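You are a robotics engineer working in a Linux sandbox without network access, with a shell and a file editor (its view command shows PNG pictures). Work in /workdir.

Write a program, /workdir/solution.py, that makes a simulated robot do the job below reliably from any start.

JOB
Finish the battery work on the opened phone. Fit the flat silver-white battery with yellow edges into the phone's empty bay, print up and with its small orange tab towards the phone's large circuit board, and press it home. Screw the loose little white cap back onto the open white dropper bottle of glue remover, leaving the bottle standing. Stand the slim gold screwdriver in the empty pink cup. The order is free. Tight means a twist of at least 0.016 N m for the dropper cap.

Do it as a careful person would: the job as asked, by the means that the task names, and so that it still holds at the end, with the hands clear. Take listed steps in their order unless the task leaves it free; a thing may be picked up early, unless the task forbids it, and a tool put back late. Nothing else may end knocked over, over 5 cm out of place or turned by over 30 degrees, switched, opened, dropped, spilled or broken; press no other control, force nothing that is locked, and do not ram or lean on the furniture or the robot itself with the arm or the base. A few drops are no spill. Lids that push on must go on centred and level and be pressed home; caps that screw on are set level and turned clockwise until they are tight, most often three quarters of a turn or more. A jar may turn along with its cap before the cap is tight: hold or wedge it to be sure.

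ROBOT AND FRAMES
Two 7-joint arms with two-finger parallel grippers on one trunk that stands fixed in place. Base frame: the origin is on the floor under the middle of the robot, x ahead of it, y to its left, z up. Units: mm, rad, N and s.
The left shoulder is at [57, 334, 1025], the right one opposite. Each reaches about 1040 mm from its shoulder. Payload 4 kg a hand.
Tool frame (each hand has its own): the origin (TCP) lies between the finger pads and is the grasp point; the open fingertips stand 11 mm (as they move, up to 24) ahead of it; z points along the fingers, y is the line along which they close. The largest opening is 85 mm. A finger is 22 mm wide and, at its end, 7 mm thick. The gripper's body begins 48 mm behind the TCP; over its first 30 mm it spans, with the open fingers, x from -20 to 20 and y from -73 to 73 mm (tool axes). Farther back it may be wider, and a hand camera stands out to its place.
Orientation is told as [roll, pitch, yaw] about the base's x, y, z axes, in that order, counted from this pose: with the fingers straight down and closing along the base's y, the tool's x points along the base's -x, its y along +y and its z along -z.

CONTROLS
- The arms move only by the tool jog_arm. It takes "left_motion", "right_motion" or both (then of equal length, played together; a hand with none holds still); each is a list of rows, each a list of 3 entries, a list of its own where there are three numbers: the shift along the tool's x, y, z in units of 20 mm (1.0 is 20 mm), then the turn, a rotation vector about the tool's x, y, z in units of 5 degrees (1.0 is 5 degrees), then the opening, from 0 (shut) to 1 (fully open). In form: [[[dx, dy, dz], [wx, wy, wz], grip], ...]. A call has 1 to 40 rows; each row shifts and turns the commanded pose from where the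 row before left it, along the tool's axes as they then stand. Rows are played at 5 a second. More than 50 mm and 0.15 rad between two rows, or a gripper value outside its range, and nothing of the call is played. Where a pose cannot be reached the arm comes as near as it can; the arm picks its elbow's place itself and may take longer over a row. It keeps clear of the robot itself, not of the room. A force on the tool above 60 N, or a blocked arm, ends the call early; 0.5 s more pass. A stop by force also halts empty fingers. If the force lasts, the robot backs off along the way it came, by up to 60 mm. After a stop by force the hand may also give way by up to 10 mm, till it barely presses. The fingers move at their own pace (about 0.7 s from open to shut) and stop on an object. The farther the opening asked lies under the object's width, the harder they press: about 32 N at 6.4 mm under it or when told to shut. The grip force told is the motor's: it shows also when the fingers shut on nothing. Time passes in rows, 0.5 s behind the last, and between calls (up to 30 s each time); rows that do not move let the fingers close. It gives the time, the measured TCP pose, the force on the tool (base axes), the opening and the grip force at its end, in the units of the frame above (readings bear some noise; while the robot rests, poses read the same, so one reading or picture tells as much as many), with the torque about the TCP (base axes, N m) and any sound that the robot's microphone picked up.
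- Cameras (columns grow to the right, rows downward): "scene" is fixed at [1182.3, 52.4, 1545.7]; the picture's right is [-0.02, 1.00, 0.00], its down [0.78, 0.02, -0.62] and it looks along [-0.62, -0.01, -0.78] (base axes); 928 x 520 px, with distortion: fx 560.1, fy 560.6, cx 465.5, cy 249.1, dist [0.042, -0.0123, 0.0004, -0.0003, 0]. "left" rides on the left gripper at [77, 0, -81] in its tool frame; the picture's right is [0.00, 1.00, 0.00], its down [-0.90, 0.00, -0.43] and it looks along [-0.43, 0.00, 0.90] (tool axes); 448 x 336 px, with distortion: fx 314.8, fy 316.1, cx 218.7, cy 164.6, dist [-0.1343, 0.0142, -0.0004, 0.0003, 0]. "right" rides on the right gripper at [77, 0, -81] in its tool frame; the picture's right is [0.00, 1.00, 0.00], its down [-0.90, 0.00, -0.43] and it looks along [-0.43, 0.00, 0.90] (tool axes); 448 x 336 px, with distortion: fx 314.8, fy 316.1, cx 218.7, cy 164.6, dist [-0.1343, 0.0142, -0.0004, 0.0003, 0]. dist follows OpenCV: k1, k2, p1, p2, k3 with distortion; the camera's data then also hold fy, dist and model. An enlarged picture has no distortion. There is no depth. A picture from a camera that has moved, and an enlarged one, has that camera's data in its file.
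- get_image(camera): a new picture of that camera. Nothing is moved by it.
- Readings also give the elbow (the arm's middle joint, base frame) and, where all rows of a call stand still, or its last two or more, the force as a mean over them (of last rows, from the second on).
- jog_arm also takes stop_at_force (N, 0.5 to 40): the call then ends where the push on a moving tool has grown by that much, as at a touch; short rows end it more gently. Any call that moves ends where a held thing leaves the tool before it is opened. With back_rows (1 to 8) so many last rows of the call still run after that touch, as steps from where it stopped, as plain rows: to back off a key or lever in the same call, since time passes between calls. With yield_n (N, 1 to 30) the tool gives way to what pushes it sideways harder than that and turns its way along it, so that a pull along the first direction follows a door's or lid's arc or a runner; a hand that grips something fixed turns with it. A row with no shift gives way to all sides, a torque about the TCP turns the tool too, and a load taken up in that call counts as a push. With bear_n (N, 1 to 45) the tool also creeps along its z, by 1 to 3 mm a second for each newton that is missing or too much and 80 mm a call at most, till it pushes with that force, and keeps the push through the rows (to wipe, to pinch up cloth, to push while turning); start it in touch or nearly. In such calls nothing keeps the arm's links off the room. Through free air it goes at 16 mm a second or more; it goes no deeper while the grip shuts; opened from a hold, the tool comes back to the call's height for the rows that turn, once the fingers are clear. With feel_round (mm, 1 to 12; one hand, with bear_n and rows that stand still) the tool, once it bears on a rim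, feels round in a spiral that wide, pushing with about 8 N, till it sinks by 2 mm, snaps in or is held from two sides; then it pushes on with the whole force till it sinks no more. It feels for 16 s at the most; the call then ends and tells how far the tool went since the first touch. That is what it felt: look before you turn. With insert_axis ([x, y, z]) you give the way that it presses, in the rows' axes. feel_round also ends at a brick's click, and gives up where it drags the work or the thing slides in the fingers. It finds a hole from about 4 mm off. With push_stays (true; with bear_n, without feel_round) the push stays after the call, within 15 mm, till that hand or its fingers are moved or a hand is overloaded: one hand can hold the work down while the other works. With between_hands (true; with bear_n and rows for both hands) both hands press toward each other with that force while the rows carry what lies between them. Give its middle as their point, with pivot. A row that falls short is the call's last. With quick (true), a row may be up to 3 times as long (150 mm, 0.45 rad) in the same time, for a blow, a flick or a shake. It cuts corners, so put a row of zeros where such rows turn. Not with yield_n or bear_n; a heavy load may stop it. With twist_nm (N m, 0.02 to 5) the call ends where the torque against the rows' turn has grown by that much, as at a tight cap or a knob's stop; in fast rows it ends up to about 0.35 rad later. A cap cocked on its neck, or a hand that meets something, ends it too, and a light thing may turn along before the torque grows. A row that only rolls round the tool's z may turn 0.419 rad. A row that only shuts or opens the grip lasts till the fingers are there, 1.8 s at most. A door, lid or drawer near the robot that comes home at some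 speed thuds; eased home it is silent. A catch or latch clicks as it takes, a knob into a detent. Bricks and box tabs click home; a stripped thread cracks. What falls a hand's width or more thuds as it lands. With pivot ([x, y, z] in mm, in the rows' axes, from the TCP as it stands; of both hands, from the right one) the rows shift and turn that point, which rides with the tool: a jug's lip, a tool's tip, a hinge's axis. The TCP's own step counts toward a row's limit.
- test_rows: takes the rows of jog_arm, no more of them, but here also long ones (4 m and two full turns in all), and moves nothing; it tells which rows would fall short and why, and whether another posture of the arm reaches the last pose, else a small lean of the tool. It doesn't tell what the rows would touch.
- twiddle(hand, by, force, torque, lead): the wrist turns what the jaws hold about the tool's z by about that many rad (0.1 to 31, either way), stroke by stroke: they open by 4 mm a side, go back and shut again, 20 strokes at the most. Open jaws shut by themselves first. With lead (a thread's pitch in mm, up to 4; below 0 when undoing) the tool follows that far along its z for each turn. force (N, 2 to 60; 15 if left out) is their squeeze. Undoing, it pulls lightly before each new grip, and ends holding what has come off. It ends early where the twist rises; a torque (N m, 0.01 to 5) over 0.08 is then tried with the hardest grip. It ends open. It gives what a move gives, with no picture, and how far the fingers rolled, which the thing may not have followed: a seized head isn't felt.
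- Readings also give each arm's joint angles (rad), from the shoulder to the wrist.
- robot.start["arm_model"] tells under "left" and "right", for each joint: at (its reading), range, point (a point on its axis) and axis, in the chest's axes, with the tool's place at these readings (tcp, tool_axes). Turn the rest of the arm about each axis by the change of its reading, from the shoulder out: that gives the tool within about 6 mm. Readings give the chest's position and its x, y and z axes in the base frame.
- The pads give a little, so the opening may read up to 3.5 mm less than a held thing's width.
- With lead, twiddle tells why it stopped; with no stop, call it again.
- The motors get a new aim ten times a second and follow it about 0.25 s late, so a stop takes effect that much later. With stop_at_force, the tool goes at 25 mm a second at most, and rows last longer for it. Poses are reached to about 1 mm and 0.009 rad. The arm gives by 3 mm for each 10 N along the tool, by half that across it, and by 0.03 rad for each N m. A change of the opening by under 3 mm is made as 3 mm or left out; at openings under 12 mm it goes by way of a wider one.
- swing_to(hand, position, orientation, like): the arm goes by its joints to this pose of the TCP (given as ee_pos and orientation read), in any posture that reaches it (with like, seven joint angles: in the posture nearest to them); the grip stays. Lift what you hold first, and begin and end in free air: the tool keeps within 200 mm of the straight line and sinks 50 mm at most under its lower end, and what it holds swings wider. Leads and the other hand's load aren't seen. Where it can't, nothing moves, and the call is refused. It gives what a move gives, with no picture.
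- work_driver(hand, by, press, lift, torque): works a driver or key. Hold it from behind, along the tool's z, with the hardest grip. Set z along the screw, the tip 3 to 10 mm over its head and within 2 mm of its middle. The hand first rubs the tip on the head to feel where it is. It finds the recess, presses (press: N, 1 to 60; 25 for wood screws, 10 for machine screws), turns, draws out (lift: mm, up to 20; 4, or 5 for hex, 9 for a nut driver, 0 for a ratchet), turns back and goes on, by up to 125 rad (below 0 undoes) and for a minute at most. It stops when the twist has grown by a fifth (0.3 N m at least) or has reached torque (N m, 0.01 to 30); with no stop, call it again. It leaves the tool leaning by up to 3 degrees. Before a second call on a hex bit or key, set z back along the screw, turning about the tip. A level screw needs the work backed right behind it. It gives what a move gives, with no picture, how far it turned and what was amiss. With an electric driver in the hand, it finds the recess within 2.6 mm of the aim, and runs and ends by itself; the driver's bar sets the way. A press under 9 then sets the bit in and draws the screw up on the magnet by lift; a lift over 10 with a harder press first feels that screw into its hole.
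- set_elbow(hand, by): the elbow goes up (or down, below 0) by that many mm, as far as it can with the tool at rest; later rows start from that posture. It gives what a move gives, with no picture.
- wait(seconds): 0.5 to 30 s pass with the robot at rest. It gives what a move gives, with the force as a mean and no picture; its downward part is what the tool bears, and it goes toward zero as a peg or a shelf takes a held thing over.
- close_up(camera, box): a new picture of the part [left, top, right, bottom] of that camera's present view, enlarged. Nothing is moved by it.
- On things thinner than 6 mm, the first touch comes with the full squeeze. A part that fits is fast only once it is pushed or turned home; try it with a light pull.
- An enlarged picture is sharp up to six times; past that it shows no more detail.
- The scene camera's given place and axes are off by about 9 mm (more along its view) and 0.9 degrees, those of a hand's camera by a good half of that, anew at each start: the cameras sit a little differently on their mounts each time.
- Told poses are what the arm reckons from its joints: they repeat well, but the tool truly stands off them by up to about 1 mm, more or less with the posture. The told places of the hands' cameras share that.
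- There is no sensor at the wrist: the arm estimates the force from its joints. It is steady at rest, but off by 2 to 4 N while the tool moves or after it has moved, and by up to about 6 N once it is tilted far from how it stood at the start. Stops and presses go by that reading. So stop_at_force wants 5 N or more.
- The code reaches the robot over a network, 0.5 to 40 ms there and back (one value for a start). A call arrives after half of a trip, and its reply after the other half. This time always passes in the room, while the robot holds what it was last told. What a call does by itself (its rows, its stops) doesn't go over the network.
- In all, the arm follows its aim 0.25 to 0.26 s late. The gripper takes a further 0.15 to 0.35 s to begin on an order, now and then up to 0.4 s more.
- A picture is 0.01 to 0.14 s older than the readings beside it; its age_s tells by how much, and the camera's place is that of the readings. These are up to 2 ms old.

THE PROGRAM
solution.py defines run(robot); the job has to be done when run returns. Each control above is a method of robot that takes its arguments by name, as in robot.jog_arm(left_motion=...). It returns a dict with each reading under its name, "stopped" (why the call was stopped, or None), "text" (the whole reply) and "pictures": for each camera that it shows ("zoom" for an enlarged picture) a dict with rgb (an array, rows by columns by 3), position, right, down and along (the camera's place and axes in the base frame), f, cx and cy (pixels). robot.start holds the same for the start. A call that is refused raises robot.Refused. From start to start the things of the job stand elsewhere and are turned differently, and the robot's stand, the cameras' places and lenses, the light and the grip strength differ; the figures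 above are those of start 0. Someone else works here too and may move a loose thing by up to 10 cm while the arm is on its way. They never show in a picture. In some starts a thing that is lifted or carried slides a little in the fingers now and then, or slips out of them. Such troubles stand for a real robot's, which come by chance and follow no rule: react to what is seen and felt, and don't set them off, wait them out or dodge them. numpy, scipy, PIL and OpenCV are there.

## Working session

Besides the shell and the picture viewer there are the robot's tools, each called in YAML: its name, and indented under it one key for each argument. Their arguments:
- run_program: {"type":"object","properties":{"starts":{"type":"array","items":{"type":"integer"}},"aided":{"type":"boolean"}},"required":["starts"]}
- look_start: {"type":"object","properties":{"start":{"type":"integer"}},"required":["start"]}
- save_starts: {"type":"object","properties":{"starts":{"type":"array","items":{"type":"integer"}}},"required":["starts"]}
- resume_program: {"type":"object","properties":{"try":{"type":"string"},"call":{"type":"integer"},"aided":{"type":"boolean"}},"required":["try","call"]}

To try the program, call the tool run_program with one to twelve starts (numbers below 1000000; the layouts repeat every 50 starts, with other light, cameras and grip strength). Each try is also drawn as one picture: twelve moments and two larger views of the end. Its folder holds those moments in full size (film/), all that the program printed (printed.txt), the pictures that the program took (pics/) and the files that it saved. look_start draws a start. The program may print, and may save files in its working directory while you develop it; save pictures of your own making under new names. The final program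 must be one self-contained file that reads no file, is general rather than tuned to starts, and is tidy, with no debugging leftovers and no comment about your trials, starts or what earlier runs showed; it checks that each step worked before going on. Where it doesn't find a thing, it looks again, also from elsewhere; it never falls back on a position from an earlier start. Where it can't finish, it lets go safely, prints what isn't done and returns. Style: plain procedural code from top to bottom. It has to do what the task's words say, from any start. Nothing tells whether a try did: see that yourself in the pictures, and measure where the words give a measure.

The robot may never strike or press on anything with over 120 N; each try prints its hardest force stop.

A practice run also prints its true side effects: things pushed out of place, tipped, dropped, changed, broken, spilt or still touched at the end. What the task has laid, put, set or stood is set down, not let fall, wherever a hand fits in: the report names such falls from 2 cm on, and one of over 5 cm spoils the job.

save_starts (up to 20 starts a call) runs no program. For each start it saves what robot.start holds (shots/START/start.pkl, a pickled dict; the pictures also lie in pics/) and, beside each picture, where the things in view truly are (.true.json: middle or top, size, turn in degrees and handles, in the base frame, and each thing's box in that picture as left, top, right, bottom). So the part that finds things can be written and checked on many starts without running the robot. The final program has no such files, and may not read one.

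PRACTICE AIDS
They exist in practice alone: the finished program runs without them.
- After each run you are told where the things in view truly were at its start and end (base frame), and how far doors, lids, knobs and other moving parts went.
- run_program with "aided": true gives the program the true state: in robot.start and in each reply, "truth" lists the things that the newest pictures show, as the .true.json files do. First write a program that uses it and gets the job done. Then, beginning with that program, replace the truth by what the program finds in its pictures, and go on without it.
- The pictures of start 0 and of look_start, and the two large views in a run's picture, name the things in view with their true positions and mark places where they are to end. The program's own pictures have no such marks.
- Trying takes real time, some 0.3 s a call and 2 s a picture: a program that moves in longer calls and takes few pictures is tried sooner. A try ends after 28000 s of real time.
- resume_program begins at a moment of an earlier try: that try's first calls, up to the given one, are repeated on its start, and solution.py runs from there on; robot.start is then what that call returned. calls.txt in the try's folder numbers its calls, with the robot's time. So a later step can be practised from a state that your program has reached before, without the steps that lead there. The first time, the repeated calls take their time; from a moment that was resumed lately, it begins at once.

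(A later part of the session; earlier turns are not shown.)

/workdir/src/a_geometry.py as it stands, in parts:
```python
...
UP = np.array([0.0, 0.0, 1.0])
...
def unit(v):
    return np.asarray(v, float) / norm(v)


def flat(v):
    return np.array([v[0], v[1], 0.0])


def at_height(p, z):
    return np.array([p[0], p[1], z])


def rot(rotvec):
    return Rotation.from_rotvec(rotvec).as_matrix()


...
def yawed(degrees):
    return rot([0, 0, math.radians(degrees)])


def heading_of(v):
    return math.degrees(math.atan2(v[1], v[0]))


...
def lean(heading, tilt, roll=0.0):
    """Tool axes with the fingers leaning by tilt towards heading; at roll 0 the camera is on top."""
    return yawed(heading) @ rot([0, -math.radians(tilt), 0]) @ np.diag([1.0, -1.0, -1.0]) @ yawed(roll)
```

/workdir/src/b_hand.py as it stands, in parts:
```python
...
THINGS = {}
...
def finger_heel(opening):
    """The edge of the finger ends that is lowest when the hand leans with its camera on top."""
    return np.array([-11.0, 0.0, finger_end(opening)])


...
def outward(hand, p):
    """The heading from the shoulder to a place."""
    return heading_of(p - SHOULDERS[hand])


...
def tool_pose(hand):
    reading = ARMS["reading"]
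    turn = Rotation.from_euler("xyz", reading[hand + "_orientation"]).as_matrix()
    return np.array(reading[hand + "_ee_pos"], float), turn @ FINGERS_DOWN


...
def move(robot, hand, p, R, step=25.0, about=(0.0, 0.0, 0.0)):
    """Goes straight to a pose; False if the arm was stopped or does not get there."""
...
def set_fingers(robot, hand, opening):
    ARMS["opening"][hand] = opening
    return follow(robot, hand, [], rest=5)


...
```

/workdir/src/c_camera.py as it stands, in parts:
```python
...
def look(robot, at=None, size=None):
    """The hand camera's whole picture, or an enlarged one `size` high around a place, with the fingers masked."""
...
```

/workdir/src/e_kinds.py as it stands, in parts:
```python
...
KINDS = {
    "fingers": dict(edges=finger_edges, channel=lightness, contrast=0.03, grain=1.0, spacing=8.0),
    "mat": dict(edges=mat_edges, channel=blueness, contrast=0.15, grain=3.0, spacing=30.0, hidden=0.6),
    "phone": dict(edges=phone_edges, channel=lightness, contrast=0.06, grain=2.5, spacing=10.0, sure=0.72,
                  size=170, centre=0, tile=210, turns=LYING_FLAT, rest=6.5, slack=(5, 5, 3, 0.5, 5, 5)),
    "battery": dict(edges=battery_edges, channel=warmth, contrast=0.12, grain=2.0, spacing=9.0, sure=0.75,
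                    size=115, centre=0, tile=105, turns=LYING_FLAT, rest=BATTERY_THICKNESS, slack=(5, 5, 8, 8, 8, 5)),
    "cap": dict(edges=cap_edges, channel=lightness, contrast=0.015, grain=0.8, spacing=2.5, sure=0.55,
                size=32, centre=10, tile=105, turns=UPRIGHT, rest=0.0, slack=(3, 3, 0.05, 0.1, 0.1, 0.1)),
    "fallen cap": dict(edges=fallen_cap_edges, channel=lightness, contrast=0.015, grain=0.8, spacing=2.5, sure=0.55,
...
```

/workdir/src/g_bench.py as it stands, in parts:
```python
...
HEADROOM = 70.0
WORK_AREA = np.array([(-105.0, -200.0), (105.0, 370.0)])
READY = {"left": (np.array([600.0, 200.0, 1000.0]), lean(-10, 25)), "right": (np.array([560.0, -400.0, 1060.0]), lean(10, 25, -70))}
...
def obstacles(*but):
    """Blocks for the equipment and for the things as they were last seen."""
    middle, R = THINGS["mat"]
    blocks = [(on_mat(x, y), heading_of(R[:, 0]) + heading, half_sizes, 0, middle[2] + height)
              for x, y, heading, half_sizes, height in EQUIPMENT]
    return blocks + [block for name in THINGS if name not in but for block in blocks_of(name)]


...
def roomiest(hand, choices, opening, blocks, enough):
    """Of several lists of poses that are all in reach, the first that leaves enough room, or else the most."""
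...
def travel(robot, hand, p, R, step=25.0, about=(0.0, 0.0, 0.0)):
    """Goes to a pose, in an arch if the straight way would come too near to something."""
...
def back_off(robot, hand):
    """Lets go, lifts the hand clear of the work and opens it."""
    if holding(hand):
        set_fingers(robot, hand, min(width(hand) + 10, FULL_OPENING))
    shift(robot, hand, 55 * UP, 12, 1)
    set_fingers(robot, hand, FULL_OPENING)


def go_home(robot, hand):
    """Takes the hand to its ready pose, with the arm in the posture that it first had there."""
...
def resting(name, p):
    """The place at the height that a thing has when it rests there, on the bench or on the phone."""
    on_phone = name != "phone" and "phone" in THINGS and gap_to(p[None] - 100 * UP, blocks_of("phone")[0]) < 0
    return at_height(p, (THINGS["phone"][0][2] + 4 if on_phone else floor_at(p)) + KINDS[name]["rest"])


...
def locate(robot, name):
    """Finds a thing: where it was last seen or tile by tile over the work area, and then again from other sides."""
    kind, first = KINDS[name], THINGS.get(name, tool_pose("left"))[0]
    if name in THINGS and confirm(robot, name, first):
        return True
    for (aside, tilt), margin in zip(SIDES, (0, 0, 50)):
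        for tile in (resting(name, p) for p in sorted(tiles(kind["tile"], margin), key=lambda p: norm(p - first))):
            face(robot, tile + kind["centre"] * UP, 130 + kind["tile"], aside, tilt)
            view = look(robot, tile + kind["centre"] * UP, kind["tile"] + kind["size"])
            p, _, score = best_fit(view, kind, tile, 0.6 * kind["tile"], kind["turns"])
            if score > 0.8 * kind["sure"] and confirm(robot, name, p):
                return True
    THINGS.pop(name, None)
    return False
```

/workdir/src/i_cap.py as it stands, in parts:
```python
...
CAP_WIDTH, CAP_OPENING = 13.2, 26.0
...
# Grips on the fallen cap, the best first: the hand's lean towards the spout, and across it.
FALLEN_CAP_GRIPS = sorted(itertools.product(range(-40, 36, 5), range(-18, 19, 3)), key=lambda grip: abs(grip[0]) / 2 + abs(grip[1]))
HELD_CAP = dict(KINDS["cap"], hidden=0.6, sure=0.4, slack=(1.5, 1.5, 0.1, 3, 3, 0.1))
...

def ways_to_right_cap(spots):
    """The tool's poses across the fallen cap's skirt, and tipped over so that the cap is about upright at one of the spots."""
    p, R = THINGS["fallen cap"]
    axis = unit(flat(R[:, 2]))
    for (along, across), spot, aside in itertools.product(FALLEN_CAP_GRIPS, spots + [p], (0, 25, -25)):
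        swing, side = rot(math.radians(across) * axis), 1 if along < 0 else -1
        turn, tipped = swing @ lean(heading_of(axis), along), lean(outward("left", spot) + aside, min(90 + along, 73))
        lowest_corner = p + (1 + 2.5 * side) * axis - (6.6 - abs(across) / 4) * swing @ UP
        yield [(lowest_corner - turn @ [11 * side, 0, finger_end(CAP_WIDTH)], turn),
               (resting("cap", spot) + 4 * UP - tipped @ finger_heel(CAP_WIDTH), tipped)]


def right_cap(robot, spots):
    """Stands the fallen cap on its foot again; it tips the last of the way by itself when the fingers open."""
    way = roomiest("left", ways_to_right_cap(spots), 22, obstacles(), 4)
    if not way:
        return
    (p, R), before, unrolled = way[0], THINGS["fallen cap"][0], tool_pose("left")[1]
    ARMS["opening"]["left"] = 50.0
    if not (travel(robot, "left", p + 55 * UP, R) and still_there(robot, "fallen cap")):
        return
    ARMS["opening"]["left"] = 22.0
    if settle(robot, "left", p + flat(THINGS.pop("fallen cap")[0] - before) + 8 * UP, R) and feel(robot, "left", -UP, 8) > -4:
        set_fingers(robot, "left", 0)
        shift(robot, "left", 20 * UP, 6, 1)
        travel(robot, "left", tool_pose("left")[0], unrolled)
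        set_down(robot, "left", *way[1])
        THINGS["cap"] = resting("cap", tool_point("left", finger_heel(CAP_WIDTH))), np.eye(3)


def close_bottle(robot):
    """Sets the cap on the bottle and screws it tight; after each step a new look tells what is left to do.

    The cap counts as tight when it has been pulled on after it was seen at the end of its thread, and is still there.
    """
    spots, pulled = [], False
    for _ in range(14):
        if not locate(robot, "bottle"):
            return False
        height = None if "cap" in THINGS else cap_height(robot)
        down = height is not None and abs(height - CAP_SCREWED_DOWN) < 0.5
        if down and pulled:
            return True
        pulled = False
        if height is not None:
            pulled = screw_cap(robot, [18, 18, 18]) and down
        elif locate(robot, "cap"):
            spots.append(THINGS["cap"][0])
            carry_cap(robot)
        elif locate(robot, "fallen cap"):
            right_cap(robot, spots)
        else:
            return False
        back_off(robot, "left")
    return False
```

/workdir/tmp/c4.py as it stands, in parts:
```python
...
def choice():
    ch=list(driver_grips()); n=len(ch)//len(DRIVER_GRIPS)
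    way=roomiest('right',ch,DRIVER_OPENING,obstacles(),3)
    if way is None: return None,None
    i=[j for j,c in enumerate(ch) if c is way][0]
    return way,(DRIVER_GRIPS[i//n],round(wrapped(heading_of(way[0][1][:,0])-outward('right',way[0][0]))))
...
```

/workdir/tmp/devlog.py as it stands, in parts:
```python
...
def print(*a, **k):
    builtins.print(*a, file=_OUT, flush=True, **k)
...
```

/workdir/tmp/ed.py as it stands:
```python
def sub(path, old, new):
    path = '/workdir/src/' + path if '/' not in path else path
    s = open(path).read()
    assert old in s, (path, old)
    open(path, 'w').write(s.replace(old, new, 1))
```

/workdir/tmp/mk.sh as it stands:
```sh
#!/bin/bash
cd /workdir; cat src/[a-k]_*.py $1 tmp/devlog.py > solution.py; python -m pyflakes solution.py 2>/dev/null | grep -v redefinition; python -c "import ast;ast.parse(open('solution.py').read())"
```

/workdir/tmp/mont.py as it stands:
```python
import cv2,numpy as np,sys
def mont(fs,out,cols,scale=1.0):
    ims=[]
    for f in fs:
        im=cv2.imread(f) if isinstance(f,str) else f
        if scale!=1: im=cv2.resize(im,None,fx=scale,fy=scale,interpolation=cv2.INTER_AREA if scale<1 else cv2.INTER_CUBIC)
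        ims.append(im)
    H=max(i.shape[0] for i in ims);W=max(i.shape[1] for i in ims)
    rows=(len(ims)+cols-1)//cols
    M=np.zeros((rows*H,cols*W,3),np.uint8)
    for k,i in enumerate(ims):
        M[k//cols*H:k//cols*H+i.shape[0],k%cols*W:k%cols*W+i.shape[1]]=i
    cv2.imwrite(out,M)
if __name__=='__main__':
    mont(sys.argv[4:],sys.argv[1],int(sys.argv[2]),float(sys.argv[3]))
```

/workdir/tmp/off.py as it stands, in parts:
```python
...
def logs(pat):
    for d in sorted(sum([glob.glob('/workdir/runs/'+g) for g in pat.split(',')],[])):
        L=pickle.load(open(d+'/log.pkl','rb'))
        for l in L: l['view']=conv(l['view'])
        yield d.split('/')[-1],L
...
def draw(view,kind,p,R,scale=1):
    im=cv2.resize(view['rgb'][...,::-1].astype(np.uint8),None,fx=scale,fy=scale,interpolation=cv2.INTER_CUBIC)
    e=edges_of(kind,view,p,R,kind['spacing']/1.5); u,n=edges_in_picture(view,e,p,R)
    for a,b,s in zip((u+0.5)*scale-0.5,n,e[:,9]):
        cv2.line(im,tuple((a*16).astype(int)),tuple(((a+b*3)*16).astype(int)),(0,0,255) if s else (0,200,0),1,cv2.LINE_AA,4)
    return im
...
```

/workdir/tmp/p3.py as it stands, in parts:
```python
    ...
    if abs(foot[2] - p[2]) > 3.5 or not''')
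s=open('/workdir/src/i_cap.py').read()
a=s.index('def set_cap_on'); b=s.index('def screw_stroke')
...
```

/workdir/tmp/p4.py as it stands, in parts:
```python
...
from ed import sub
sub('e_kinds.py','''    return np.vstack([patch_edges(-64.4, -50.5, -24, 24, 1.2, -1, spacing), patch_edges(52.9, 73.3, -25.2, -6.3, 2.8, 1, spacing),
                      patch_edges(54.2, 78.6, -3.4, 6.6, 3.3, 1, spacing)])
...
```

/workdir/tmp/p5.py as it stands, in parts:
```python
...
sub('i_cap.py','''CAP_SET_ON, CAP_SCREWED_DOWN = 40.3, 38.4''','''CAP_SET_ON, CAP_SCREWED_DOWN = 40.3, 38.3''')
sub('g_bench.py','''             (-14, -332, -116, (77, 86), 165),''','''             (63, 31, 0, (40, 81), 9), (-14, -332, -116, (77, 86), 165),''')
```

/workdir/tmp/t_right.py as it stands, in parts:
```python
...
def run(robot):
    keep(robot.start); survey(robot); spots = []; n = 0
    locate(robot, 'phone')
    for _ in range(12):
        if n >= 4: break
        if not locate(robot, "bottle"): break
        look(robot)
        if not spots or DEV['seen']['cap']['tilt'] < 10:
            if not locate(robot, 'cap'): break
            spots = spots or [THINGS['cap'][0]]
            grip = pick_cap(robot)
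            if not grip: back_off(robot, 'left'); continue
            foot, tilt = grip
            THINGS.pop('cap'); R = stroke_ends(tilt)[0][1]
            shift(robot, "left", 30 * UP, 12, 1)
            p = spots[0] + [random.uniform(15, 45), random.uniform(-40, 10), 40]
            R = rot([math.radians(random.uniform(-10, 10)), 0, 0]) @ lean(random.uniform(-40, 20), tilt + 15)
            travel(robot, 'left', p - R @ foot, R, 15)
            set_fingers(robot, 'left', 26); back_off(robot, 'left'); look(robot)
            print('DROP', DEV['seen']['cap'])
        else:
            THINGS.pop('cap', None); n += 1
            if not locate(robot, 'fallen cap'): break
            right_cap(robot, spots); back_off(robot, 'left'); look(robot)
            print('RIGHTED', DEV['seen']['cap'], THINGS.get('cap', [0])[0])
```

```bash
cd /workdir; for s in 10 14 26 34; do echo == $s; grep -E "DROP|RIGHTED|fallen|MOVE F|STOPPED|roomiest|Trace|Error|set_down|feel|width" runs/032_start$s/out.txt | grep -v -E "^ *(tile|> locate)" | sed -E "s/'name': 'dropper cap', //; s/'size': [^]]*\], //; s/, 'foot_top_z.*\}//; s/ +/ /g" | cut -c1-130 | head -${N:-70}; done
```

```text
== 10
 feel -0.6 True went [-0.1 -0.1 -3.4] heel [790.3 149.2 760.3] F [0.9, 0.8, -0.9]
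 width 13.2 tool ([783.7 150.8 788.4] E[180. -40. -14.]) low 762.6 N 31.3 [0.5, -0.6, -2.6]
DROP {'centre': [873.0, 106.0, 770.0], 'yaw': -24.0, 'tilt': 0
 feel -3.2 True went [-0.7 -0.3 -0.8] heel [872.5 104.5 763. ] F [0.7, -1.0, -0.9]
 width 13.2 tool ([866.2 106.6 790.9] E[179.9 -40.1 -15.6]) low 765.1 N 31.9 [0.7, -0.8, -2.1]
DROP {'centre': [781.0, 95.0, 770.0], 'yaw': 21.0, 'tilt': 0
 feel -3.5 True went [ 0.1 0.1 -0.5] heel [781.3 94.3 763.5] F [1.3, -1.1, -0.2]
 width 13.2 tool ([774. 96.9 790.6] E[-179.9 -39.7 -18.3]) low 764.7 N 32.0 [1.0, -0.6, -1.7]
DROP {'centre': [878.0, 109.0, 770.0], 'yaw': -16.0, 'tilt': 0
 feel -0.1 True went [ 0.2 0.6 -3.9] heel [877.8 108.5 760. ] F [0.0, 0.8, -0.1]
 width 12.8 tool ([871.4 109.4 787.8] E[-179.8 -40.1 -15.7]) low 761.9 N 31.7 [0.6, -0.7, -1.8]
DROP {'centre': [937.0, 127.0, 766.0], 'yaw': 110.0, 'tilt': 90
 best fallen_cap ([787.15 242.07 766.55] E[-177.2 89.7 -168. ] 0.48) #77
 best fallen_cap ([788.25 239.74 766.58] E[-1.1 90. 1.1] 0.54) #78
 confirm fallen cap -> False t 251.5
 best fallen_cap ([931.43 124.36 766.52] E[-2.2 89.9 17.4] 0.72) #82
 best fallen_cap ([931.5 123.98 766.6 ] E[-2. 89.9 17.2] 0.68) #83
 confirm fallen cap -> True t 262.6
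locate fallen cap -> True t 262.6
 roomiest left -> None t 262.6
RIGHTED {'centre': [937.0, 127.0, 766.0], 'yaw': 110.0, 'tilt': 90 0
 best fallen_cap ([931.22 124.19 766.49] E[-2.3 89.9 17.4] 0.72) #88
 best fallen_cap ([931.51 124.22 766.63] E[-2.1 89.9 17.3] 0.67) #89
 confirm fallen cap -> True t 274.1
locate fallen cap -> True t 274.1
 roomiest left -> None t 274.1
RIGHTED {'centre': [937.0, 127.0, 766.0], 'yaw': 110.0, 'tilt': 90 0
 best fallen_cap ([931.2 123.95 766.52] E[-2.3 89.9 17.4] 0.73) #94
 best fallen_cap ([931.58 123.83 766.6 ] E[-1.6 89.7 16.7] 0.67) #95
 confirm fallen cap -> True t 285.4
locate fallen cap -> True t 285.4
 roomiest left -> None t 285.4
RIGHTED {'centre': [937.0, 127.0, 766.0], 'yaw': 110.0, 'tilt': 90 0
 best fallen_cap ([930.68 124.12 766.5 ] E[-2.3 89.9 17.4] 0.70) #100
 best fallen_cap ([931.3 124.45 766.63] E[-2.1 89.9 17.3] 0.71) #101
 confirm fallen cap -> True t 296.7
locate fallen cap -> True t 296.7
 roomiest left -> None t 296.7
RIGHTED {'centre': [937.0, 127.0, 766.0], 'yaw': 110.0, 'tilt': 90 0
== 14
 feel -0.4 True went [ 0.4 0.2 -3.6] heel [790.4 200. 759.9] F [0.0, -0.6, 2.5]
 width 13.3 tool ([782.8 201. 787.5] E[179.8 -39.9 -10.1]) low 761.6 N 32.7 [0.6, -0.6, 1.2]
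DROP {'centre': [826.0, 152.0, 766.0], 'yaw': 178.0, 'tilt': 90
 best fallen_cap ([826.64 146.46 766.52] E[-178.6 89.7 -91.5] 0.57) #34
 best fallen_cap ([826.53 146.45 766.52] E[-178.9 89.9 -91.1] 0.74) #35
 confirm fallen cap -> True t 108.4
locate fallen cap -> True t 108.4
 best fallen_cap ([826.93 147.06 766.6 ] E[-179.9 89.6 -91.6] 0.74) #36
 still_there fallen cap -> True t 112.8
 feel -1.6 True went [-0.1 0.2 -6.4] heel [826.2 129.1 767.5] F [0.1, 0.2, 2.8]
 width 12.7 tool ([821.3 143.3 789.4] E[165.1 4.8 85.6]) low 761.5 N 32.6 [0.6, 0.0, 1.9]
 > set_down t 126.4 call 99
 feel 3.7 True went [ 0. -0.2 -9.7] heel [790.7 199.6 760.1] F [0.1, -1.0, 3.5]
 set_down -> None t 134.3
RIGHTED {'centre': [769.0, 201.0, 766.0], 'yaw': 129.0, 'tilt': 90 [790.71 199.55 759.82]
 best fallen_cap ([773.79 205.43 766.45] E[ 2.8 89.8 42. ] 0.45) #42
 best fallen_cap ([773.84 205.22 766.51] E[-177.2 89.8 42. ] 0.53) #43
 confirm fallen cap -> False t 149.4
 best fallen_cap ([787.27 294.11 766.43] E[ 179.5 89.9 -179.4] 0.45) #45
 best fallen_cap ([787.98 290.01 766.4 ] E[ 176.4 89.9 -176.1] 0.46) #46
 confirm fallen cap -> False t 154.9
 best fallen_cap ([873.38 178.08 766.4 ] E[ 1.7 89.6 -31.8] 0.27) #48
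 best fallen_cap ([872.53 178.38 766.44] E[ 1.7 89.7 -31.9] 0.33) #49
 confirm fallen cap -> False t 160.9
 best fallen_cap ([929.95 305.59 766.46] E[ 2.1 90. -167.3] 0.33) #51
 best fallen_cap ([930.93 315.66 766.39] E[ 1.7 90. 178.2] 0.32) #52
 confirm fallen cap -> False t 166.7
 best fallen_cap ([840.9 112.27 769.32] E[ -0.3 89.3 -89.7] 0.35) #55
 best fallen_cap ([845.44 110.02 769.4 ] E[-179.9 89.9 180. ] 0.26) #56
 confirm fallen cap -> False t 176.0
 best fallen_cap ([905.51 -22.82 779.8 ] E[ -2.4 89.3 -102.4] 0.35) #61
 best fallen_cap ([897.54 -29.04 779.95] E[ -1.8 90. -13.1] 0.39) #62
 confirm fallen cap -> False t 189.1
 best fallen_cap ([ 827.45 -192.43 766.39] E[-179.9 89.9 -15.1] 0.35) #64
 best fallen_cap ([ 826.78 -190.44 766.34] E[ 0.8 89.9 164.2] 0.31) #65
 confirm fallen cap -> False t 196.4
 best fallen_cap ([773.93 205.28 766.45] E[-4.5 89.9 34.8] 0.44) #68
 best fallen_cap ([773.89 205.19 766.54] E[ 2.8 89.9 42. ] 0.52) #69
 confirm fallen cap -> False t 207.5
 best fallen_cap ([787.44 294.19 766.41] E[ 179.8 89.8 -179.8] 0.46) #71
 best fallen_cap ([780.16 296.01 766.43] E[-178.4 89.6 163.3] 0.37) #72
 confirm fallen cap -> False t 213.4
 best fallen_cap ([895.38 153.41 766.41] E[179.9 89.9 -14.9] 0.16) #74
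 best fallen_cap ([900.65 167.78 766.3 ] E[ 0.4 89.9 -30.4] 0.36) #75
 confirm fallen cap -> False t 219.6
 best fallen_cap ([929.51 305.69 766.43] E[ 1.6 89.9 -166.8] 0.32) #77
 best fallen_cap ([939.29 296.07 766.42] E[179.4 89.9 90.5] 0.25) #78
 confirm fallen cap -> False t 225.8
 best fallen_cap ([ 770.77 -202.48 766.4 ] E[ 2. 90. 87.9] 0.28) #86
 best fallen_cap ([ 771.52 -203.29 766.39] E[ 0.4 90. 89.6] 0.38) #87
 confirm fallen cap -> False t 246.9
 best fallen_cap ([787.18 292.95 766.41] E[ 177.5 89.9 -177.4] 0.51) #90
 best fallen_cap ([787.65 291.47 766.44] E[ 179.7 90. -179.6] 0.50) #91
 confirm fallen cap -> False t 257.2
 best fallen_cap ([773.96 205.28 766.43] E[175.5 90. 34.8] 0.58) #93
 best fallen_cap ([774. 205.26 766.52] E[ 2.8 89.9 41.9] 0.54) #94
 best fallen_cap ([774.44 205.36 766.44] E[-177. 89.9 41.8] 0.65) #95
 confirm fallen cap -> True t 266.2
locate fallen cap -> True t 266.2
 best fallen_cap ([773.77 205.23 766.37] E[179.5 89.9 38.7] 0.62) #96
 still_there fallen cap -> True t 272.1
 feel 0.3 True went [ 0.1 -0.1 -8.3] heel [788. 216.5 763.4] F [0.3, -0.9, 2.4]
 width 13.7 tool ([776.5 207. 785.7] E[-180. 9.8 -140.5]) low 759.7 N 32.5 [0.5, -1.0, 2.1]
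 > set_down t 286.9 call 228
 feel 3.9 True went [-0.8 -0.1 -9.9] heel [790.4 198.7 759.9] F [0.7, 0.3, 4.3]
 set_down -> None t 294.4
RIGHTED {'centre': [767.0, 199.0, 766.0], 'yaw': -45.0, 'tilt': 90 [790.4 198.65 759.82]
 best fallen_cap ([771.6 202.92 766.52] E[179.8 90. 45.2] 0.61) #102
 best fallen_cap ([771.67 203.03 766.5 ] E[179.5 89.7 45.6] 0.46) #103
 best fallen_cap ([771.7 203.15 766.43] E[179.8 89.9 45.2] 0.68) #104
== 26
 feel -1.2 True went [ 0.3 0.2 -2.8] heel [739.3 200.7 758.6] F [-0.6, -0.2, 0.2]
 width 13.1 tool ([732.4 201.8 786.5] E[180. -40. -10.5]) low 760.7 N 43.1 [-0.6, -0.1, -1.0]
DROP {'centre': [811.0, 158.0, 766.0], 'yaw': -155.0, 'tilt': 90
 best fallen_cap ([727.8 293.65 764.26] E[-179.2 89.8 179.2] 0.42) #35
 best fallen_cap ([737.31 288.95 764.21] E[ 176.1 89.9 -175.8] 0.45) #36
 confirm fallen cap -> False t 105.6
 best fallen_cap ([807.89 163.63 764.29] E[ 2.2 89.8 -62.4] 0.73) #40
 best fallen_cap ([808.14 163.03 764.3 ] E[ 2.3 89.9 -62.5] 0.72) #41
 confirm fallen cap -> True t 116.1
locate fallen cap -> True t 116.1
 best fallen_cap ([807.99 163.04 764.42] E[ 4.8 89.9 -60.1] 0.60) #42
 still_there fallen cap -> True t 118.6
 feel -0.3 True went [ 0.4 -1.3 -7.7] heel [808. 163.5 758.4] F [-1.2, 0.3, 0.8]
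 width 13.6 tool ([807.9 164. 785.2] E[179.9 -25.3 -64.6]) low 758.3 N 42.8 [-1.2, 0.4, 0.4]
 > set_down t 135.1 call 112
 feel 0.7 True went [-0.7 -0.3 -6.7] heel [739.7 200.2 761.4] F [-0.4, -1.1, -1.4]
 set_down -> None t 142.7
RIGHTED {'centre': [730.0, 202.0, 770.0], 'yaw': -173.0, 'tilt': 0 [739.74 200.16 757.63]
 feel -0.4 True went [-0.2 0.4 -3.6] heel [729. 202.5 758.5] F [-1.9, 0.1, 1.4]
 width 13.6 tool ([722.1 203.6 785.7] E[179.9 -40.3 -10.6]) low 759.9 N 42.9 [-1.3, -0.7, 0.2]
DROP {'centre': [820.0, 179.0, 766.0], 'yaw': -72.0, 'tilt': 90
 best fallen_cap ([736.09 292.96 764.31] E[-176.1 89.8 -169.2] 0.49) #55
 best fallen_cap ([737.53 288.43 764.19] E[ 2.2 90. 13.1] 0.44) #56
 confirm fallen cap -> False t 189.6
 best fallen_cap ([886.37 299.64 764.27] E[ 1.6 89.9 178.2] 0.37) #59
 best fallen_cap ([878.53 314.76 764.22] E[ 1.6 89.8 178.3] 0.34) #60
 confirm fallen cap -> False t 198.1
 best fallen_cap ([813.78 177.35 764.18] E[ 178.5 90. -163.3] 0.69) #62
 best fallen_cap ([813.95 176.28 764.34] E[-1.5 89.9 16.6] 0.75) #63
 confirm fallen cap -> True t 204.0
locate fallen cap -> True t 204.0
 best fallen_cap ([813.94 177.09 764.23] E[ 178.8 90. -161.9] 0.55) #64
 still_there fallen cap -> True t 207.5
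 feel -0.5 True went [-0.1 -0.3 -7.5] heel [812. 176.4 758.7] F [-0.1, -0.5, 1.7]
 width 13.6 tool ([814. 177. 785.4] E[180. -20. 18.3]) low 758.6 N 42.7 [0.2, -0.6, 1.7]
 > set_down t 224.0 call 182
 feel 1.0 True went [-0.5 -0.7 -7. ] heel [739.8 199.4 760.3] F [0.2, -1.7, -0.7]
 set_down -> None t 231.7
RIGHTED {'centre': [733.0, 201.0, 770.0], 'yaw': -65.0, 'tilt': 0 [739.78 199.4 757.63]
 feel -0.9 True went [-0.5 -0.1 -3.1] heel [731.7 201.7 758.5] F [-0.3, 0.3, 1.1]
 width 13.6 tool ([724.6 202.8 786.1] E[-179.6 -40.2 -11.4]) low 760.2 N 42.9 [-0.3, -0.1, -0.1]
DROP {'centre': [800.0, 156.0, 766.0], 'yaw': 141.0, 'tilt': 90
 best fallen_cap ([736.28 291.48 764.18] E[ 0.9 89.8 14.1] 0.53) #80
 best fallen_cap ([737.64 288.94 764.23] E[ 176.1 89.9 -175.8] 0.45) #81
 confirm fallen cap -> False t 282.9
 best fallen_cap ([796.05 151.93 764.33] E[-2.9 89.8 48.1] 0.71) #83
 best fallen_cap ([793.45 153.14 764.14] E[-2.4 90. 47.6] 0.52) #84
 best fallen_cap ([796.02 152.01 764.29] E[ 177.6 89.8 -132.5] 0.67) #85
 confirm fallen cap -> True t 292.0
locate fallen cap -> True t 292.0
 best fallen_cap ([795.94 150.79 764.36] E[-105.8 90. -54.5] 0.69) #86
 still_there fallen cap -> True t 295.0
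 feel -0.5 True went [-0.7 0.5 -7.5] heel [795.4 149.7 761.7] F [-1.7, 0.7, 0.1]
 width 13.1 tool ([798.4 161.4 785.4] E[167.9 -0.1 51.3]) low 758.6 N 43.1 [-1.4, 0.5, -0.9]
 > set_down t 309.5 call 248
 feel -1.7 True went [-0.2 -0.3 -4.3] heel [740.1 200.1 762.2] F [-0.6, -1.4, -0.7]
 set_down -> None t 316.3
RIGHTED {'centre': [736.0, 200.0, 770.0], 'yaw': 56.0, 'tilt': 0 [740.1 200.09 757.63]
 feel -0.3 True went [-0.2 -0.2 -3.7] heel [734.6 200.7 758.4] F [0.8, 0.4, -0.4]
 width 13.1 tool ([728.1 202.2 786.1] E[-179.8 -39.8 -10.9]) low 760.2 N 42.4 [0.4, 0.5, -1.1]
DROP {'centre': [825.0, 167.0, 770.0], 'yaw': 106.0, 'tilt': 0
 feel -0.7 True went [ 0.2 -0.2 -3.3] heel [823.5 167.8 758.4] F [0.5, -0.2, 0.6]
 width 13.6 tool ([816.8 165.8 785.9] E[179.9 -39.9 18.2]) low 760.0 N 43.7 [1.4, -0.4, -0.4]
DROP {'centre': [724.0, 145.0, 766.0], 'yaw': 77.0, 'tilt': 95
 best fallen_cap ([736.41 291.54 764.19] E[ 0.9 89.9 14. ] 0.53) #112
 best fallen_cap ([736.62 290.94 764.22] E[ 0.6 89.9 -0.7] 0.43) #113
 confirm fallen cap -> False t 408.2
 best fallen_cap ([728.54 143.7 764.22] E[-178. 89.6 -17.1] 0.50) #115
 best fallen_cap ([729.05 142.18 764.21] E[-177.6 89.6 -17.6] 0.49) #116
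 confirm fallen cap -> False t 414.4
== 34
 feel -0.3 True went [ 0. 0. -3.7] heel [839.3 199.9 759.7] F [3.0, -1.8, -0.3]
 width 13.2 tool ([832.3 201.3 787.2] E[179.7 -40.2 -9.2]) low 761.3 N 35.1 [1.2, -1.9, -2.8]
DROP {'centre': [878.0, 165.0, 770.0], 'yaw': -24.0, 'tilt': 0
 feel -1.2 True went [ 0. 0.3 -2.8] heel [877.2 165.2 759.9] F [0.9, 0.2, -1.1]
 width 13.7 tool ([868.1 166.8 787.6] E[-179.7 -45.3 -11.6]) low 762.5 N 34.9 [1.6, -0.5, -2.4]
DROP {'centre': [863.0, 199.0, 766.0], 'yaw': 152.0, 'tilt': 90
 best fallen_cap ([836.05 293.88 765.63] E[ 179.4 90. -179.3] 0.46) #48
 best fallen_cap ([836.58 289.96 765.64] E[ 176.2 90. -176. ] 0.47) #49
 confirm fallen cap -> False t 143.8
 best fallen_cap ([860.19 193.64 765.75] E[-0.6 90. 60.7] 0.65) #51
 best fallen_cap ([859.88 193.94 765.76] E[ 179.4 89.8 -119.4] 0.60) #52
 confirm fallen cap -> True t 149.6
locate fallen cap -> True t 149.6
 best fallen_cap ([860.37 193.57 765.8 ] E[ 179.9 89.9 -117.8] 0.60) #53
 still_there fallen cap -> True t 153.4
 feel -0.9 True went [ 0.2 -0.3 -7.1] heel [860.5 191.7 764.7] F [1.1, 0.2, 0.6]
 width 12.9 tool ([856.6 201.3 789.2] E[161.7 -9.7 64.5]) low 760.3 N 34.4 [1.5, 0.0, -0.3]
 > set_down t 167.2 call 141
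 feel -1.3 True went [-0.4 0. -4.7] heel [839.2 199.8 764.7] F [1.5, -2.0, 2.1]
 set_down -> None t 173.2
RIGHTED {'centre': [836.0, 199.0, 770.0], 'yaw': 172.0, 'tilt': 0 [839.16 199.78 759.02]
 feel -1.0 True went [-0.4 -0.2 -3. ] heel [835.1 198.4 759.7] F [1.8, -0.5, 0.0]
 width 12.9 tool ([825.6 200.2 787.7] E[179.6 -44.7 -9.4]) low 762.5 N 34.5 [0.4, 0.4, -0.8]
DROP {'centre': [939.0, 155.0, 766.0], 'yaw': 92.0, 'tilt': 90
 best fallen_cap ([835.76 293.99 765.62] E[-1.1 90. 1.1] 0.44) #66
 best fallen_cap ([836.8 291.53 765.61] E[ 0.3 89.9 -0.3] 0.48) #67
 confirm fallen cap -> False t 220.1
 best fallen_cap ([932.4 154.48 765.62] E[ 178.6 90. -178.5] 0.65) #71
 best fallen_cap ([932.48 154.02 765.6 ] E[-0.4 89.9 0.4] 0.67) #72
 confirm fallen cap -> True t 230.6
locate fallen cap -> True t 230.6
 best fallen_cap ([932.54 156.18 765.65] E[ 1.2 89.9 1.8] 0.44) #73
 still_there fallen cap -> False t 233.4
RIGHTED {'centre': [939.0, 155.0, 766.0], 'yaw': 92.0, 'tilt': 90 0
 best fallen_cap ([932.57 153.63 765.57] E[-0.3 89.7 0.3] 0.59) #78
 best fallen_cap ([932.23 154.25 765.57] E[-0.6 89.9 0.6] 0.67) #79
 confirm fallen cap -> True t 244.9
locate fallen cap -> True t 244.9
 best fallen_cap ([932.33 155.33 765.58] E[ 1.2 89.9 0.6] 0.45) #80
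 still_there fallen cap -> False t 247.4
RIGHTED {'centre': [939.0, 155.0, 766.0], 'yaw': 92.0, 'tilt': 90 0
 best fallen_cap ([932.4 154.23 765.56] E[-0.3 89.8 0.4] 0.58) #85
 best fallen_cap ([932.18 154.06 765.57] E[-0.5 89.9 0.5] 0.66) #86
 confirm fallen cap -> True t 259.0
locate fallen cap -> True t 259.0
 best fallen_cap ([932.49 154.46 765.62] E[-41.5 90. -39.5] 0.58) #87
 still_there fallen cap -> True t 261.4
 feel -0.6 True went [ 0.4 -0.4 -7.4] heel [931.6 153.7 761.3] F [1.4, -0.8, -1.1]
 width 13.7 tool ([926.6 156.4 787.4] E[172.7 -34.8 4.6]) low 759.7 N 34.8 [2.0, -0.7, -1.8]
 > set_down t 274.4 call 232
 feel -0.4 True went [ 0.3 0.1 -5.6] heel [839.9 199.2 763. ] F [0.8, -2.4, 1.8]
 set_down -> None t 281.9
RIGHTED {'centre': [848.0, 200.0, 766.0], 'yaw': 85.0, 'tilt': 90 [839.9 199.2 759.02]
```

```bash
cd /workdir/tmp; cat > c11.py <<'E'
from off import *
ims=[]
for pat,idx in (('032_start14',(34,42,43,93,103,45)),('032_start34',(73,52)),('032_start26',(84,115,116,80))):
    for name,L in logs(pat):
        for i in idx:
            l=L[i]; r=l['best'][-1][-1]
            ims.append(draw(l['view'],KINDS['fallen cap'],r[0],r[1]))
            print(name,i,'%.2f'%r[2],l['view']['rgb'].shape)
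mont(ims,'/workdir/tmp/m1.png',4,0.7)
E
python c11.py
```

```text
032_start14 34 0.57 (333, 448, 3)
032_start14 42 0.45 (333, 448, 3)
032_start14 43 0.53 (333, 448, 3)
032_start14 93 0.58 (333, 448, 3)
032_start14 103 0.46 (333, 448, 3)
032_start14 45 0.45 (333, 448, 3)
032_start34 73 0.44 (333, 448, 3)
032_start34 52 0.60 (333, 448, 3)
032_start26 84 0.52 (333, 448, 3)
032_start26 115 0.50 (333, 448, 3)
032_start26 116 0.49 (333, 448, 3)
032_start26 80 0.53 (333, 448, 3)
```

View /workdir/tmp/m1.png

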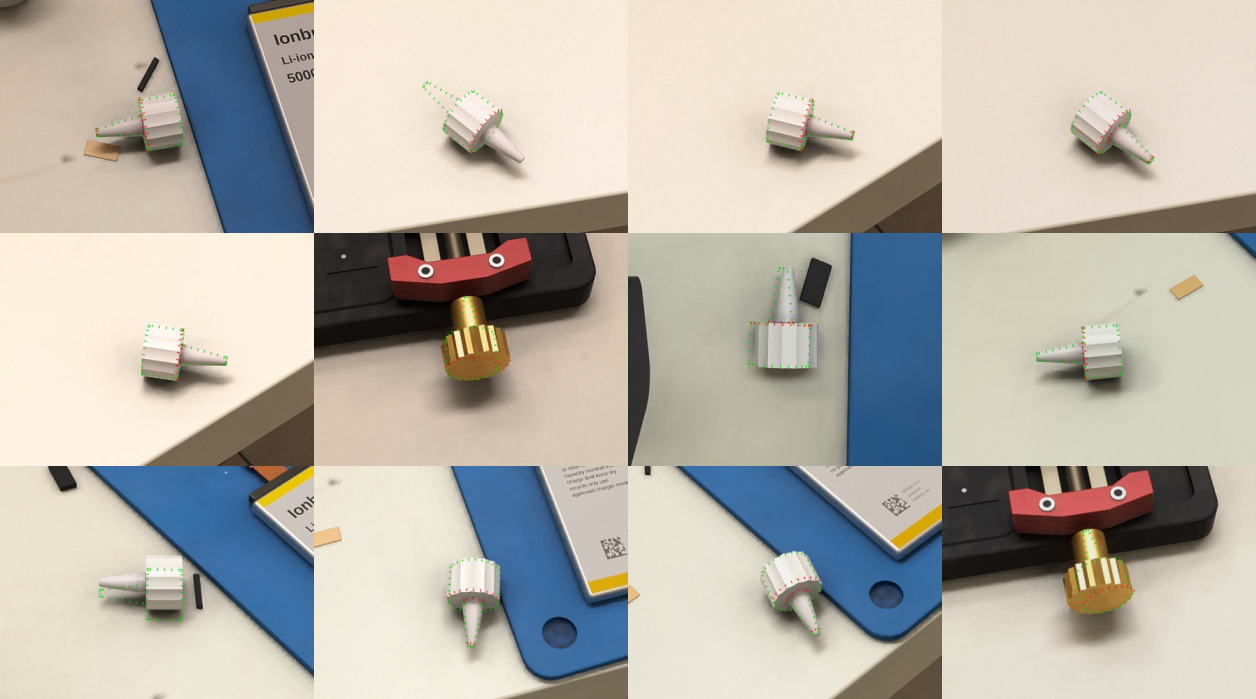

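```bash
cd /workdir; python - <<'E'
import sys; sys.path.insert(0,'tmp')
from ed import sub
sub('e_kinds.py','''spacing=2.5, sure=0.55,
                       size=40''','''spacing=2.5, sure=0.45,
                       size=40''')
sub('g_bench.py','(105.0, 370.0)','(105.0, 295.0)')
sub('g_bench.py','(0, 0, 50)','(0, 0, 70)')
s=open('src/i_cap.py').read()
a=s.index('def ways_to_right_cap'); b=s.index('def right_cap')
s=s[:a]+'''def ways_to_right_cap(spots):
    """The tool's poses across the fallen cap's skirt, and tipped over so that the cap is about upright at one of the spots.

    The fingers reach as little past the cap's foot as a hold on the skirt allows.
    """
    p, R = THINGS["fallen cap"]
    axis = unit(flat(R[:, 2]))
    for (along, across), spot, aside in itertools.product(FALLEN_CAP_GRIPS, spots + [p], (0, 25, -25)):
        swing, backward = rot(math.radians(across) * axis), math.radians(max(-along, 0.1))
        heel_over_axis = 22 * math.sin(backward) + abs(across) / 4 - CAP_WIDTH / 2
        heel = p + heel_over_axis * swing @ UP + min(-1.5, 2.5 - (heel_over_axis + 1.8) / math.tan(backward)) * axis
        yield [(place - turn @ finger_heel(CAP_WIDTH), turn) for place, turn in (
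            (heel, swing @ lean(heading_of(axis), along)),
            (resting("cap", spot) + 4 * UP, lean(outward("left", spot) + aside, min(90 + along, 73))))]


'''+s[b:]
s=s.replace('''def right_cap(robot, spots):
    """Stands the fallen cap on its foot again; it tips the last of the way by itself when the fingers open."""
    way = roomiest("left", ways_to_right_cap(spots), 22, obstacles(), 4)
    if not way:
        return
''','''def right_cap(robot, way):
    """Stands the fallen cap on its foot again; it tips the last of the way by itself when the fingers open."""
''')
s=s.replace('''        elif locate(robot, "fallen cap"):
            right_cap(robot, spots)
        else:
            return False
''','''        else:
            way = locate(robot, "fallen cap") and roomiest("left", ways_to_right_cap(spots), 22, obstacles(), 4)
            if not way:
                return False
            right_cap(robot, way)
''')
s=s.replace('key=lambda grip: abs(grip[0]) / 2 + abs(grip[1]))','key=lambda grip: abs(grip[0]) / 3 + abs(grip[1]))')
open('src/i_cap.py','w').write(s)
sub('tmp/t_right.py','right_cap(robot, spots);','''way = roomiest("left", ways_to_right_cap(spots), 22, obstacles(), 4)
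            if not way: break
            print('WAY', THINGS['fallen cap'][0], heading_of(THINGS['fallen cap'][1][:, 2]), 'along', 90 - math.degrees(math.acos(way[0][1][:, 2] @ THINGS['fallen cap'][1][:, 2])), 'across', math.degrees(math.asin(way[0][1][2, 1])))
            right_cap(robot, way);''')
sub('tmp/t_right.py','p = spots[0] + [random.uniform(15, 45), random.uniform(-40, 10), 40]','p = spots[0] + [random.uniform(5, 25), random.uniform(-30, 10), 40]')
sub('tmp/t_right.py','''            R = rot([math.radians(random.uniform(-10, 10)), 0, 0]) @ lean(random.uniform(-40, 20), tilt + 15)
            travel(robot, 'left', p - R @ foot, R, 15)
''','''            R = lean(random.uniform(-40, 20), 33) @ yawed(random.uniform(-170, 170)) @ rot([0, math.radians(-25), 0])
            R = lean(random.uniform(-45, 25), 72) if random.random() < 2 else R
            p = at_height(p, spots[0][2] + 22)
            travel(robot, 'left', p - R @ foot, R, 15)
''')
E
cd tmp; python c10.py | grep -v none; cd ..; sed -n '/^def right_cap/,/^def close_b/p' src/i_cap.py
```

```text
-50 46 delta [ 2.  2.  7.  7.  7.  7. 12. 12. 12. 12. 12. 12. 12. 17. 17. 17. 17. 17. 17. 17. 17. 17. 17. 17. 17. 17. 17. 17. 17. 17. 17. 22. 22. 22. 22. 22. 27. 27. 32. 32. 42. 47. 99. 99. 99. 99.]
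low 14.531333563625253 low0 -0.7197042743184738 0.2915224370568694 t 2.3456497192382812
0 52 delta [ 0.  0.  0.  0.  0.  2.  2.  2.  2.  2.  7.  7. 12. 12. 12. 12. 12. 12. 12. 12. 17. 17. 17. 17. 17. 22. 22. 22. 22. 22. 22. 22. 27. 27. 27. 27. 27. 32. 32. 32. 32. 32. 32. 37. 37. 52. 99. 99. 99.
 99. 99. 99.]
low 15.360741981497313 low0 -0.7751098143090758 0.2905592192007589 t 1.653177261352539
50 54 delta [ 0.  0.  0.  0.  0.  0.  0.  0.  0.  0.  0.  2.  2.  2.  7.  7. 17. 17. 17. 17. 17. 17. 22. 37. 42. 47. 47. 47. 47. 47. 52. 52. 52. 52. 52. 52. 52. 52. 99. 99. 99. 99. 99. 99. 99. 99. 99. 99. 99.
 99. 99. 99. 99. 99.]
low 16.05915468058913 low0 -0.7258069523390986 0.2762571188474112 t 1.109654426574707
def right_cap(robot, way):
    """Stands the fallen cap on its foot again; it tips the last of the way by itself when the fingers open."""
    (p, R), before, unrolled = way[0], THINGS["fallen cap"][0], tool_pose("left")[1]
    ARMS["opening"]["left"] = 50.0
    if not (travel(robot, "left", p + 55 * UP, R) and still_there(robot, "fallen cap")):
        return
    ARMS["opening"]["left"] = 22.0
    if settle(robot, "left", p + flat(THINGS.pop("fallen cap")[0] - before) + 8 * UP, R) and feel(robot, "left", -UP, 8) > -4:
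        set_fingers(robot, "left", 0)
        shift(robot, "left", 20 * UP, 6, 1)
        travel(robot, "left", tool_pose("left")[0], unrolled)
        set_down(robot, "left", *way[1])
        THINGS["cap"] = resting("cap", tool_point("left", finger_heel(CAP_WIDTH))), np.eye(3)


def close_bottle(robot):
```

```bash
cd /workdir; python - <<'E'
s=open('tmp/t_right.py').read()
a=s.index("            p = spots[0] +"); b=s.index("            set_fingers(robot, 'left', 26)")
s=s[:a]+'''            p = spots[0] + [random.uniform(0, 25), random.uniform(-30, 10), 16]
            h = random.choice([-1, 1]) * random.uniform(0, 50) - 10
            for roll in (0, 90, 175):
                R = lean(-10 if roll < 100 else h, 35, roll if h < -10 else -roll)
                travel(robot, 'left', p + 15 * UP - R @ foot, R, 15)
            move(robot, 'left', p - R @ foot, R, 15)
'''+s[b:]
s=s.replace("set_fingers(robot, 'left', 26); back_off(robot, 'left'); look(robot)","set_fingers(robot, 'left', 26); back_off(robot, 'left'); look(robot); move(robot, 'left', tool_pose('left')[0], lean(-10, 35, 90 if h < -10 else -90)); go_home(robot, 'left')")
open('tmp/t_right.py','w').write(s)
E
tmp/mk.sh tmp/t_right.py
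```

```text
(no output)
```

run_program:
  starts: [14,32]
  aided: true

```text
start 14: the program ran to its end; ended at 439 s after 287 calls; force stops 0; side effects: none; picture: runs/033_start14/film.png
truly, at the start (base frame, mm): opened phone middle [851.0, -37.0, 772.0], turned -99.0 degrees; glue remover bottle middle [885.0, 179.0, 779.0], turned 130.0 degrees; precision screwdriver middle [775.0, -153.0, 767.0], turned 0.0 degrees; cup top [862.0, -160.0, 767.0], turned 4.0 degrees; temperature up key middle [783.0, -295.0, 868.0], slid to -0.0 (shut 0.0, open 2.0); warm preset key middle [770.0, -324.0, 868.0], slid to -0.0 (shut 0.0, open 2.0); air flow dial middle [783.0, -282.0, 834.0], turned to 120.0 degrees (shut 0.0, open 240.0); station power switch middle [768.0, -323.0, 829.0], turned to 12.0 degrees (shut -12.0, open 12.0); hot air handpiece middle [780.0, -389.0, 854.0], turned -108.0 degrees; charging port board middle [782.0, -26.0, 768.0], turned -99.0 degrees; near clamp screw middle [786.0, 293.0, 772.0], turned to -0.0 degrees (shut -3240.0, open 3240.0); dropper cap middle [790.0, 200.0, 770.0], turned -90.0 degrees; glue wad middle [831.0, -194.0, 763.0], turned -91.0 degrees; pen cup middle [862.0, -160.0, 793.0], turned 4.0 degrees; hot air station middle [838.0, -351.0, 843.0], turned -114.0 degrees; rubber scrap middle [856.0, -196.0, 761.0], turned -90.0 degrees
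truly, at the end (base frame, mm): opened phone middle [851.0, -37.0, 772.0], turned -99.0 degrees; glue remover bottle middle [885.0, 179.0, 779.0], turned 130.0 degrees; precision screwdriver middle [775.0, -153.0, 767.0], turned 0.0 degrees; dropper cap middle [788.0, 201.0, 770.0], turned 47.0 degrees; tape scrap middle [819.0, 177.0, 760.0], turned -90.0 degrees; near clamp screw middle [786.0, 293.0, 772.0], turned to -0.0 degrees (shut -3240.0, open 3240.0); wire scrap middle [844.0, 145.0, 760.0], turned -90.0 degrees; near holder jaw middle [834.0, 299.0, 776.0], slid to 0.0 (shut -18.0, open 18.0); phone battery middle [817.0, 85.0, 765.0], turned -90.0 degrees; foam scrap middle [897.0, 148.0, 761.0], turned -90.0 degrees; board holder middle [868.0, 315.0, 770.0], turned -83.0 degrees; far holder jaw middle [903.0, 308.0, 776.0], slid to 0.0 (shut -18.0, open 18.0); wire offcut middle [931.0, 208.0, 761.0], turned -90.0 degrees; far clamp screw middle [952.0, 315.0, 772.0], turned to 0.0 degrees (shut -3240.0, open 3240.0); dropper cap middle [995.0, 163.0, 811.0], turned -90.0 degrees; flux bottle middle [995.0, 163.0, 780.0], turned -90.0 degrees
truly, parts that move: temperature up key slides from 0 (shut) to 2 (open) mm: -0 at the start, -0 to -0 on the way, -0 at the end; warm preset key slides from 0 (shut) to 2 (open) mm: -0 at the start, -0 to -0 on the way, -0 at the end; air flow dial turns from 0 (shut) to 240 (open) degrees: 120 at the start, 120 to 120 on the way, 120 at the end; station power switch turns from -12 (shut) to 12 (open) degrees: 12 at the start, 12 to 12 on the way, 12 at the end; near clamp screw turns from -3240 (shut) to 3240 (open) degrees: -0 at the start, -0 to -0 on the way, -0 at the end; near holder jaw slides from -18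 (shut) to 18 (open) mm: 0 at the start, 0 to 0 on the way, 0 at the end; far holder jaw slides from -18 (shut) to 18 (open) mm: 0 at the start, 0 to 0 on the way, 0 at the end; far clamp screw turns from -3240 (shut) to 3240 (open) degrees: 0 at the start, 0 to 0 on the way, 0 at the end

start 32: the program ran to its end; ended at 485 s after 316 calls; force stops 0; side effects: none; picture: runs/033_start32/film.png
truly, at the start (base frame, mm): opened phone middle [801.0, -37.0, 772.0], turned -99.0 degrees; glue remover bottle middle [820.0, 200.0, 779.0], turned -90.0 degrees; precision screwdriver middle [725.0, -153.0, 767.0], turned 0.0 degrees; cup top [797.0, -150.0, 767.0], turned 71.0 degrees; temperature up key middle [733.0, -294.0, 868.0], slid to -0.0 (shut 0.0, open 2.0); temperature down key middle [743.0, -273.0, 868.0], slid to -0.0 (shut 0.0, open 2.0); warm preset key middle [720.0, -324.0, 868.0], slid to -0.0 (shut 0.0, open 2.0); air flow dial middle [734.0, -282.0, 834.0], turned to 120.0 degrees (shut 0.0, open 240.0); station power switch middle [718.0, -323.0, 829.0], turned to 12.0 degrees (shut -12.0, open 12.0); hot air handpiece middle [730.0, -388.0, 854.0], turned -108.0 degrees; pen cup middle [797.0, -150.0, 793.0], turned 71.0 degrees; glue wad middle [781.0, -193.0, 763.0], turned -91.0 degrees; charging port board middle [732.0, -26.0, 768.0], turned -99.0 degrees; dropper cap middle [740.0, 200.0, 770.0], turned -90.0 degrees; near clamp screw middle [736.0, 293.0, 772.0], turned to -0.0 degrees (shut -3240.0, open 3240.0); hot air station middle [788.0, -351.0, 843.0], turned -114.0 degrees
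truly, at the end (base frame, mm): opened phone middle [801.0, -37.0, 772.0], turned -99.0 degrees; glue remover bottle middle [820.0, 200.0, 779.0], turned -90.0 degrees; precision screwdriver middle [725.0, -153.0, 767.0], turned 0.0 degrees; cup top [797.0, -150.0, 767.0], turned 71.0 degrees; dropper cap middle [731.0, 202.0, 770.0], turned -64.0 degrees; tape scrap middle [769.0, 177.0, 760.0], turned -90.0 degrees; near clamp screw middle [736.0, 293.0, 772.0], turned to -0.0 degrees (shut -3240.0, open 3240.0); wire scrap middle [794.0, 146.0, 760.0], turned -90.0 degrees; near holder jaw middle [784.0, 300.0, 776.0], slid to 0.0 (shut -18.0, open 18.0); phone battery middle [767.0, 85.0, 765.0], turned -90.0 degrees; foam scrap middle [847.0, 148.0, 761.0], turned -90.0 degrees; board holder middle [817.0, 315.0, 770.0], turned -83.0 degrees; far holder jaw middle [853.0, 308.0, 776.0], slid to 0.0 (shut -18.0, open 18.0); wire offcut middle [881.0, 208.0, 761.0], turned -90.0 degrees; far clamp screw middle [902.0, 315.0, 772.0], turned to 0.0 degrees (shut -3240.0, open 3240.0); dropper cap middle [945.0, 163.0, 811.0], turned -90.0 degrees
truly, parts that move: temperature up key slides from 0 (shut) to 2 (open) mm: -0 at the start, -0 to -0 on the way, -0 at the end; temperature down key slides from 0 (shut) to 2 (open) mm: -0 at the start, -0 to -0 on the way, -0 at the end; warm preset key slides from 0 (shut) to 2 (open) mm: -0 at the start, -0 to -0 on the way, -0 at the end; air flow dial turns from 0 (shut) to 240 (open) degrees: 120 at the start, 120 to 120 on the way, 120 at the end; station power switch turns from -12 (shut) to 12 (open) degrees: 12 at the start, 12 to 12 on the way, 12 at the end; near clamp screw turns from -3240 (shut) to 3240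 (open) degrees: -0 at the start, -0 to -0 on the way, -0 at the end; near holder jaw slides from -18 (shut) to 18 (open) mm: 0 at the start, 0 to 0 on the way, 0 at the end; far holder jaw slides from -18 (shut) to 18 (open) mm: 0 at the start, 0 to 0 on the way, 0 at the end
```

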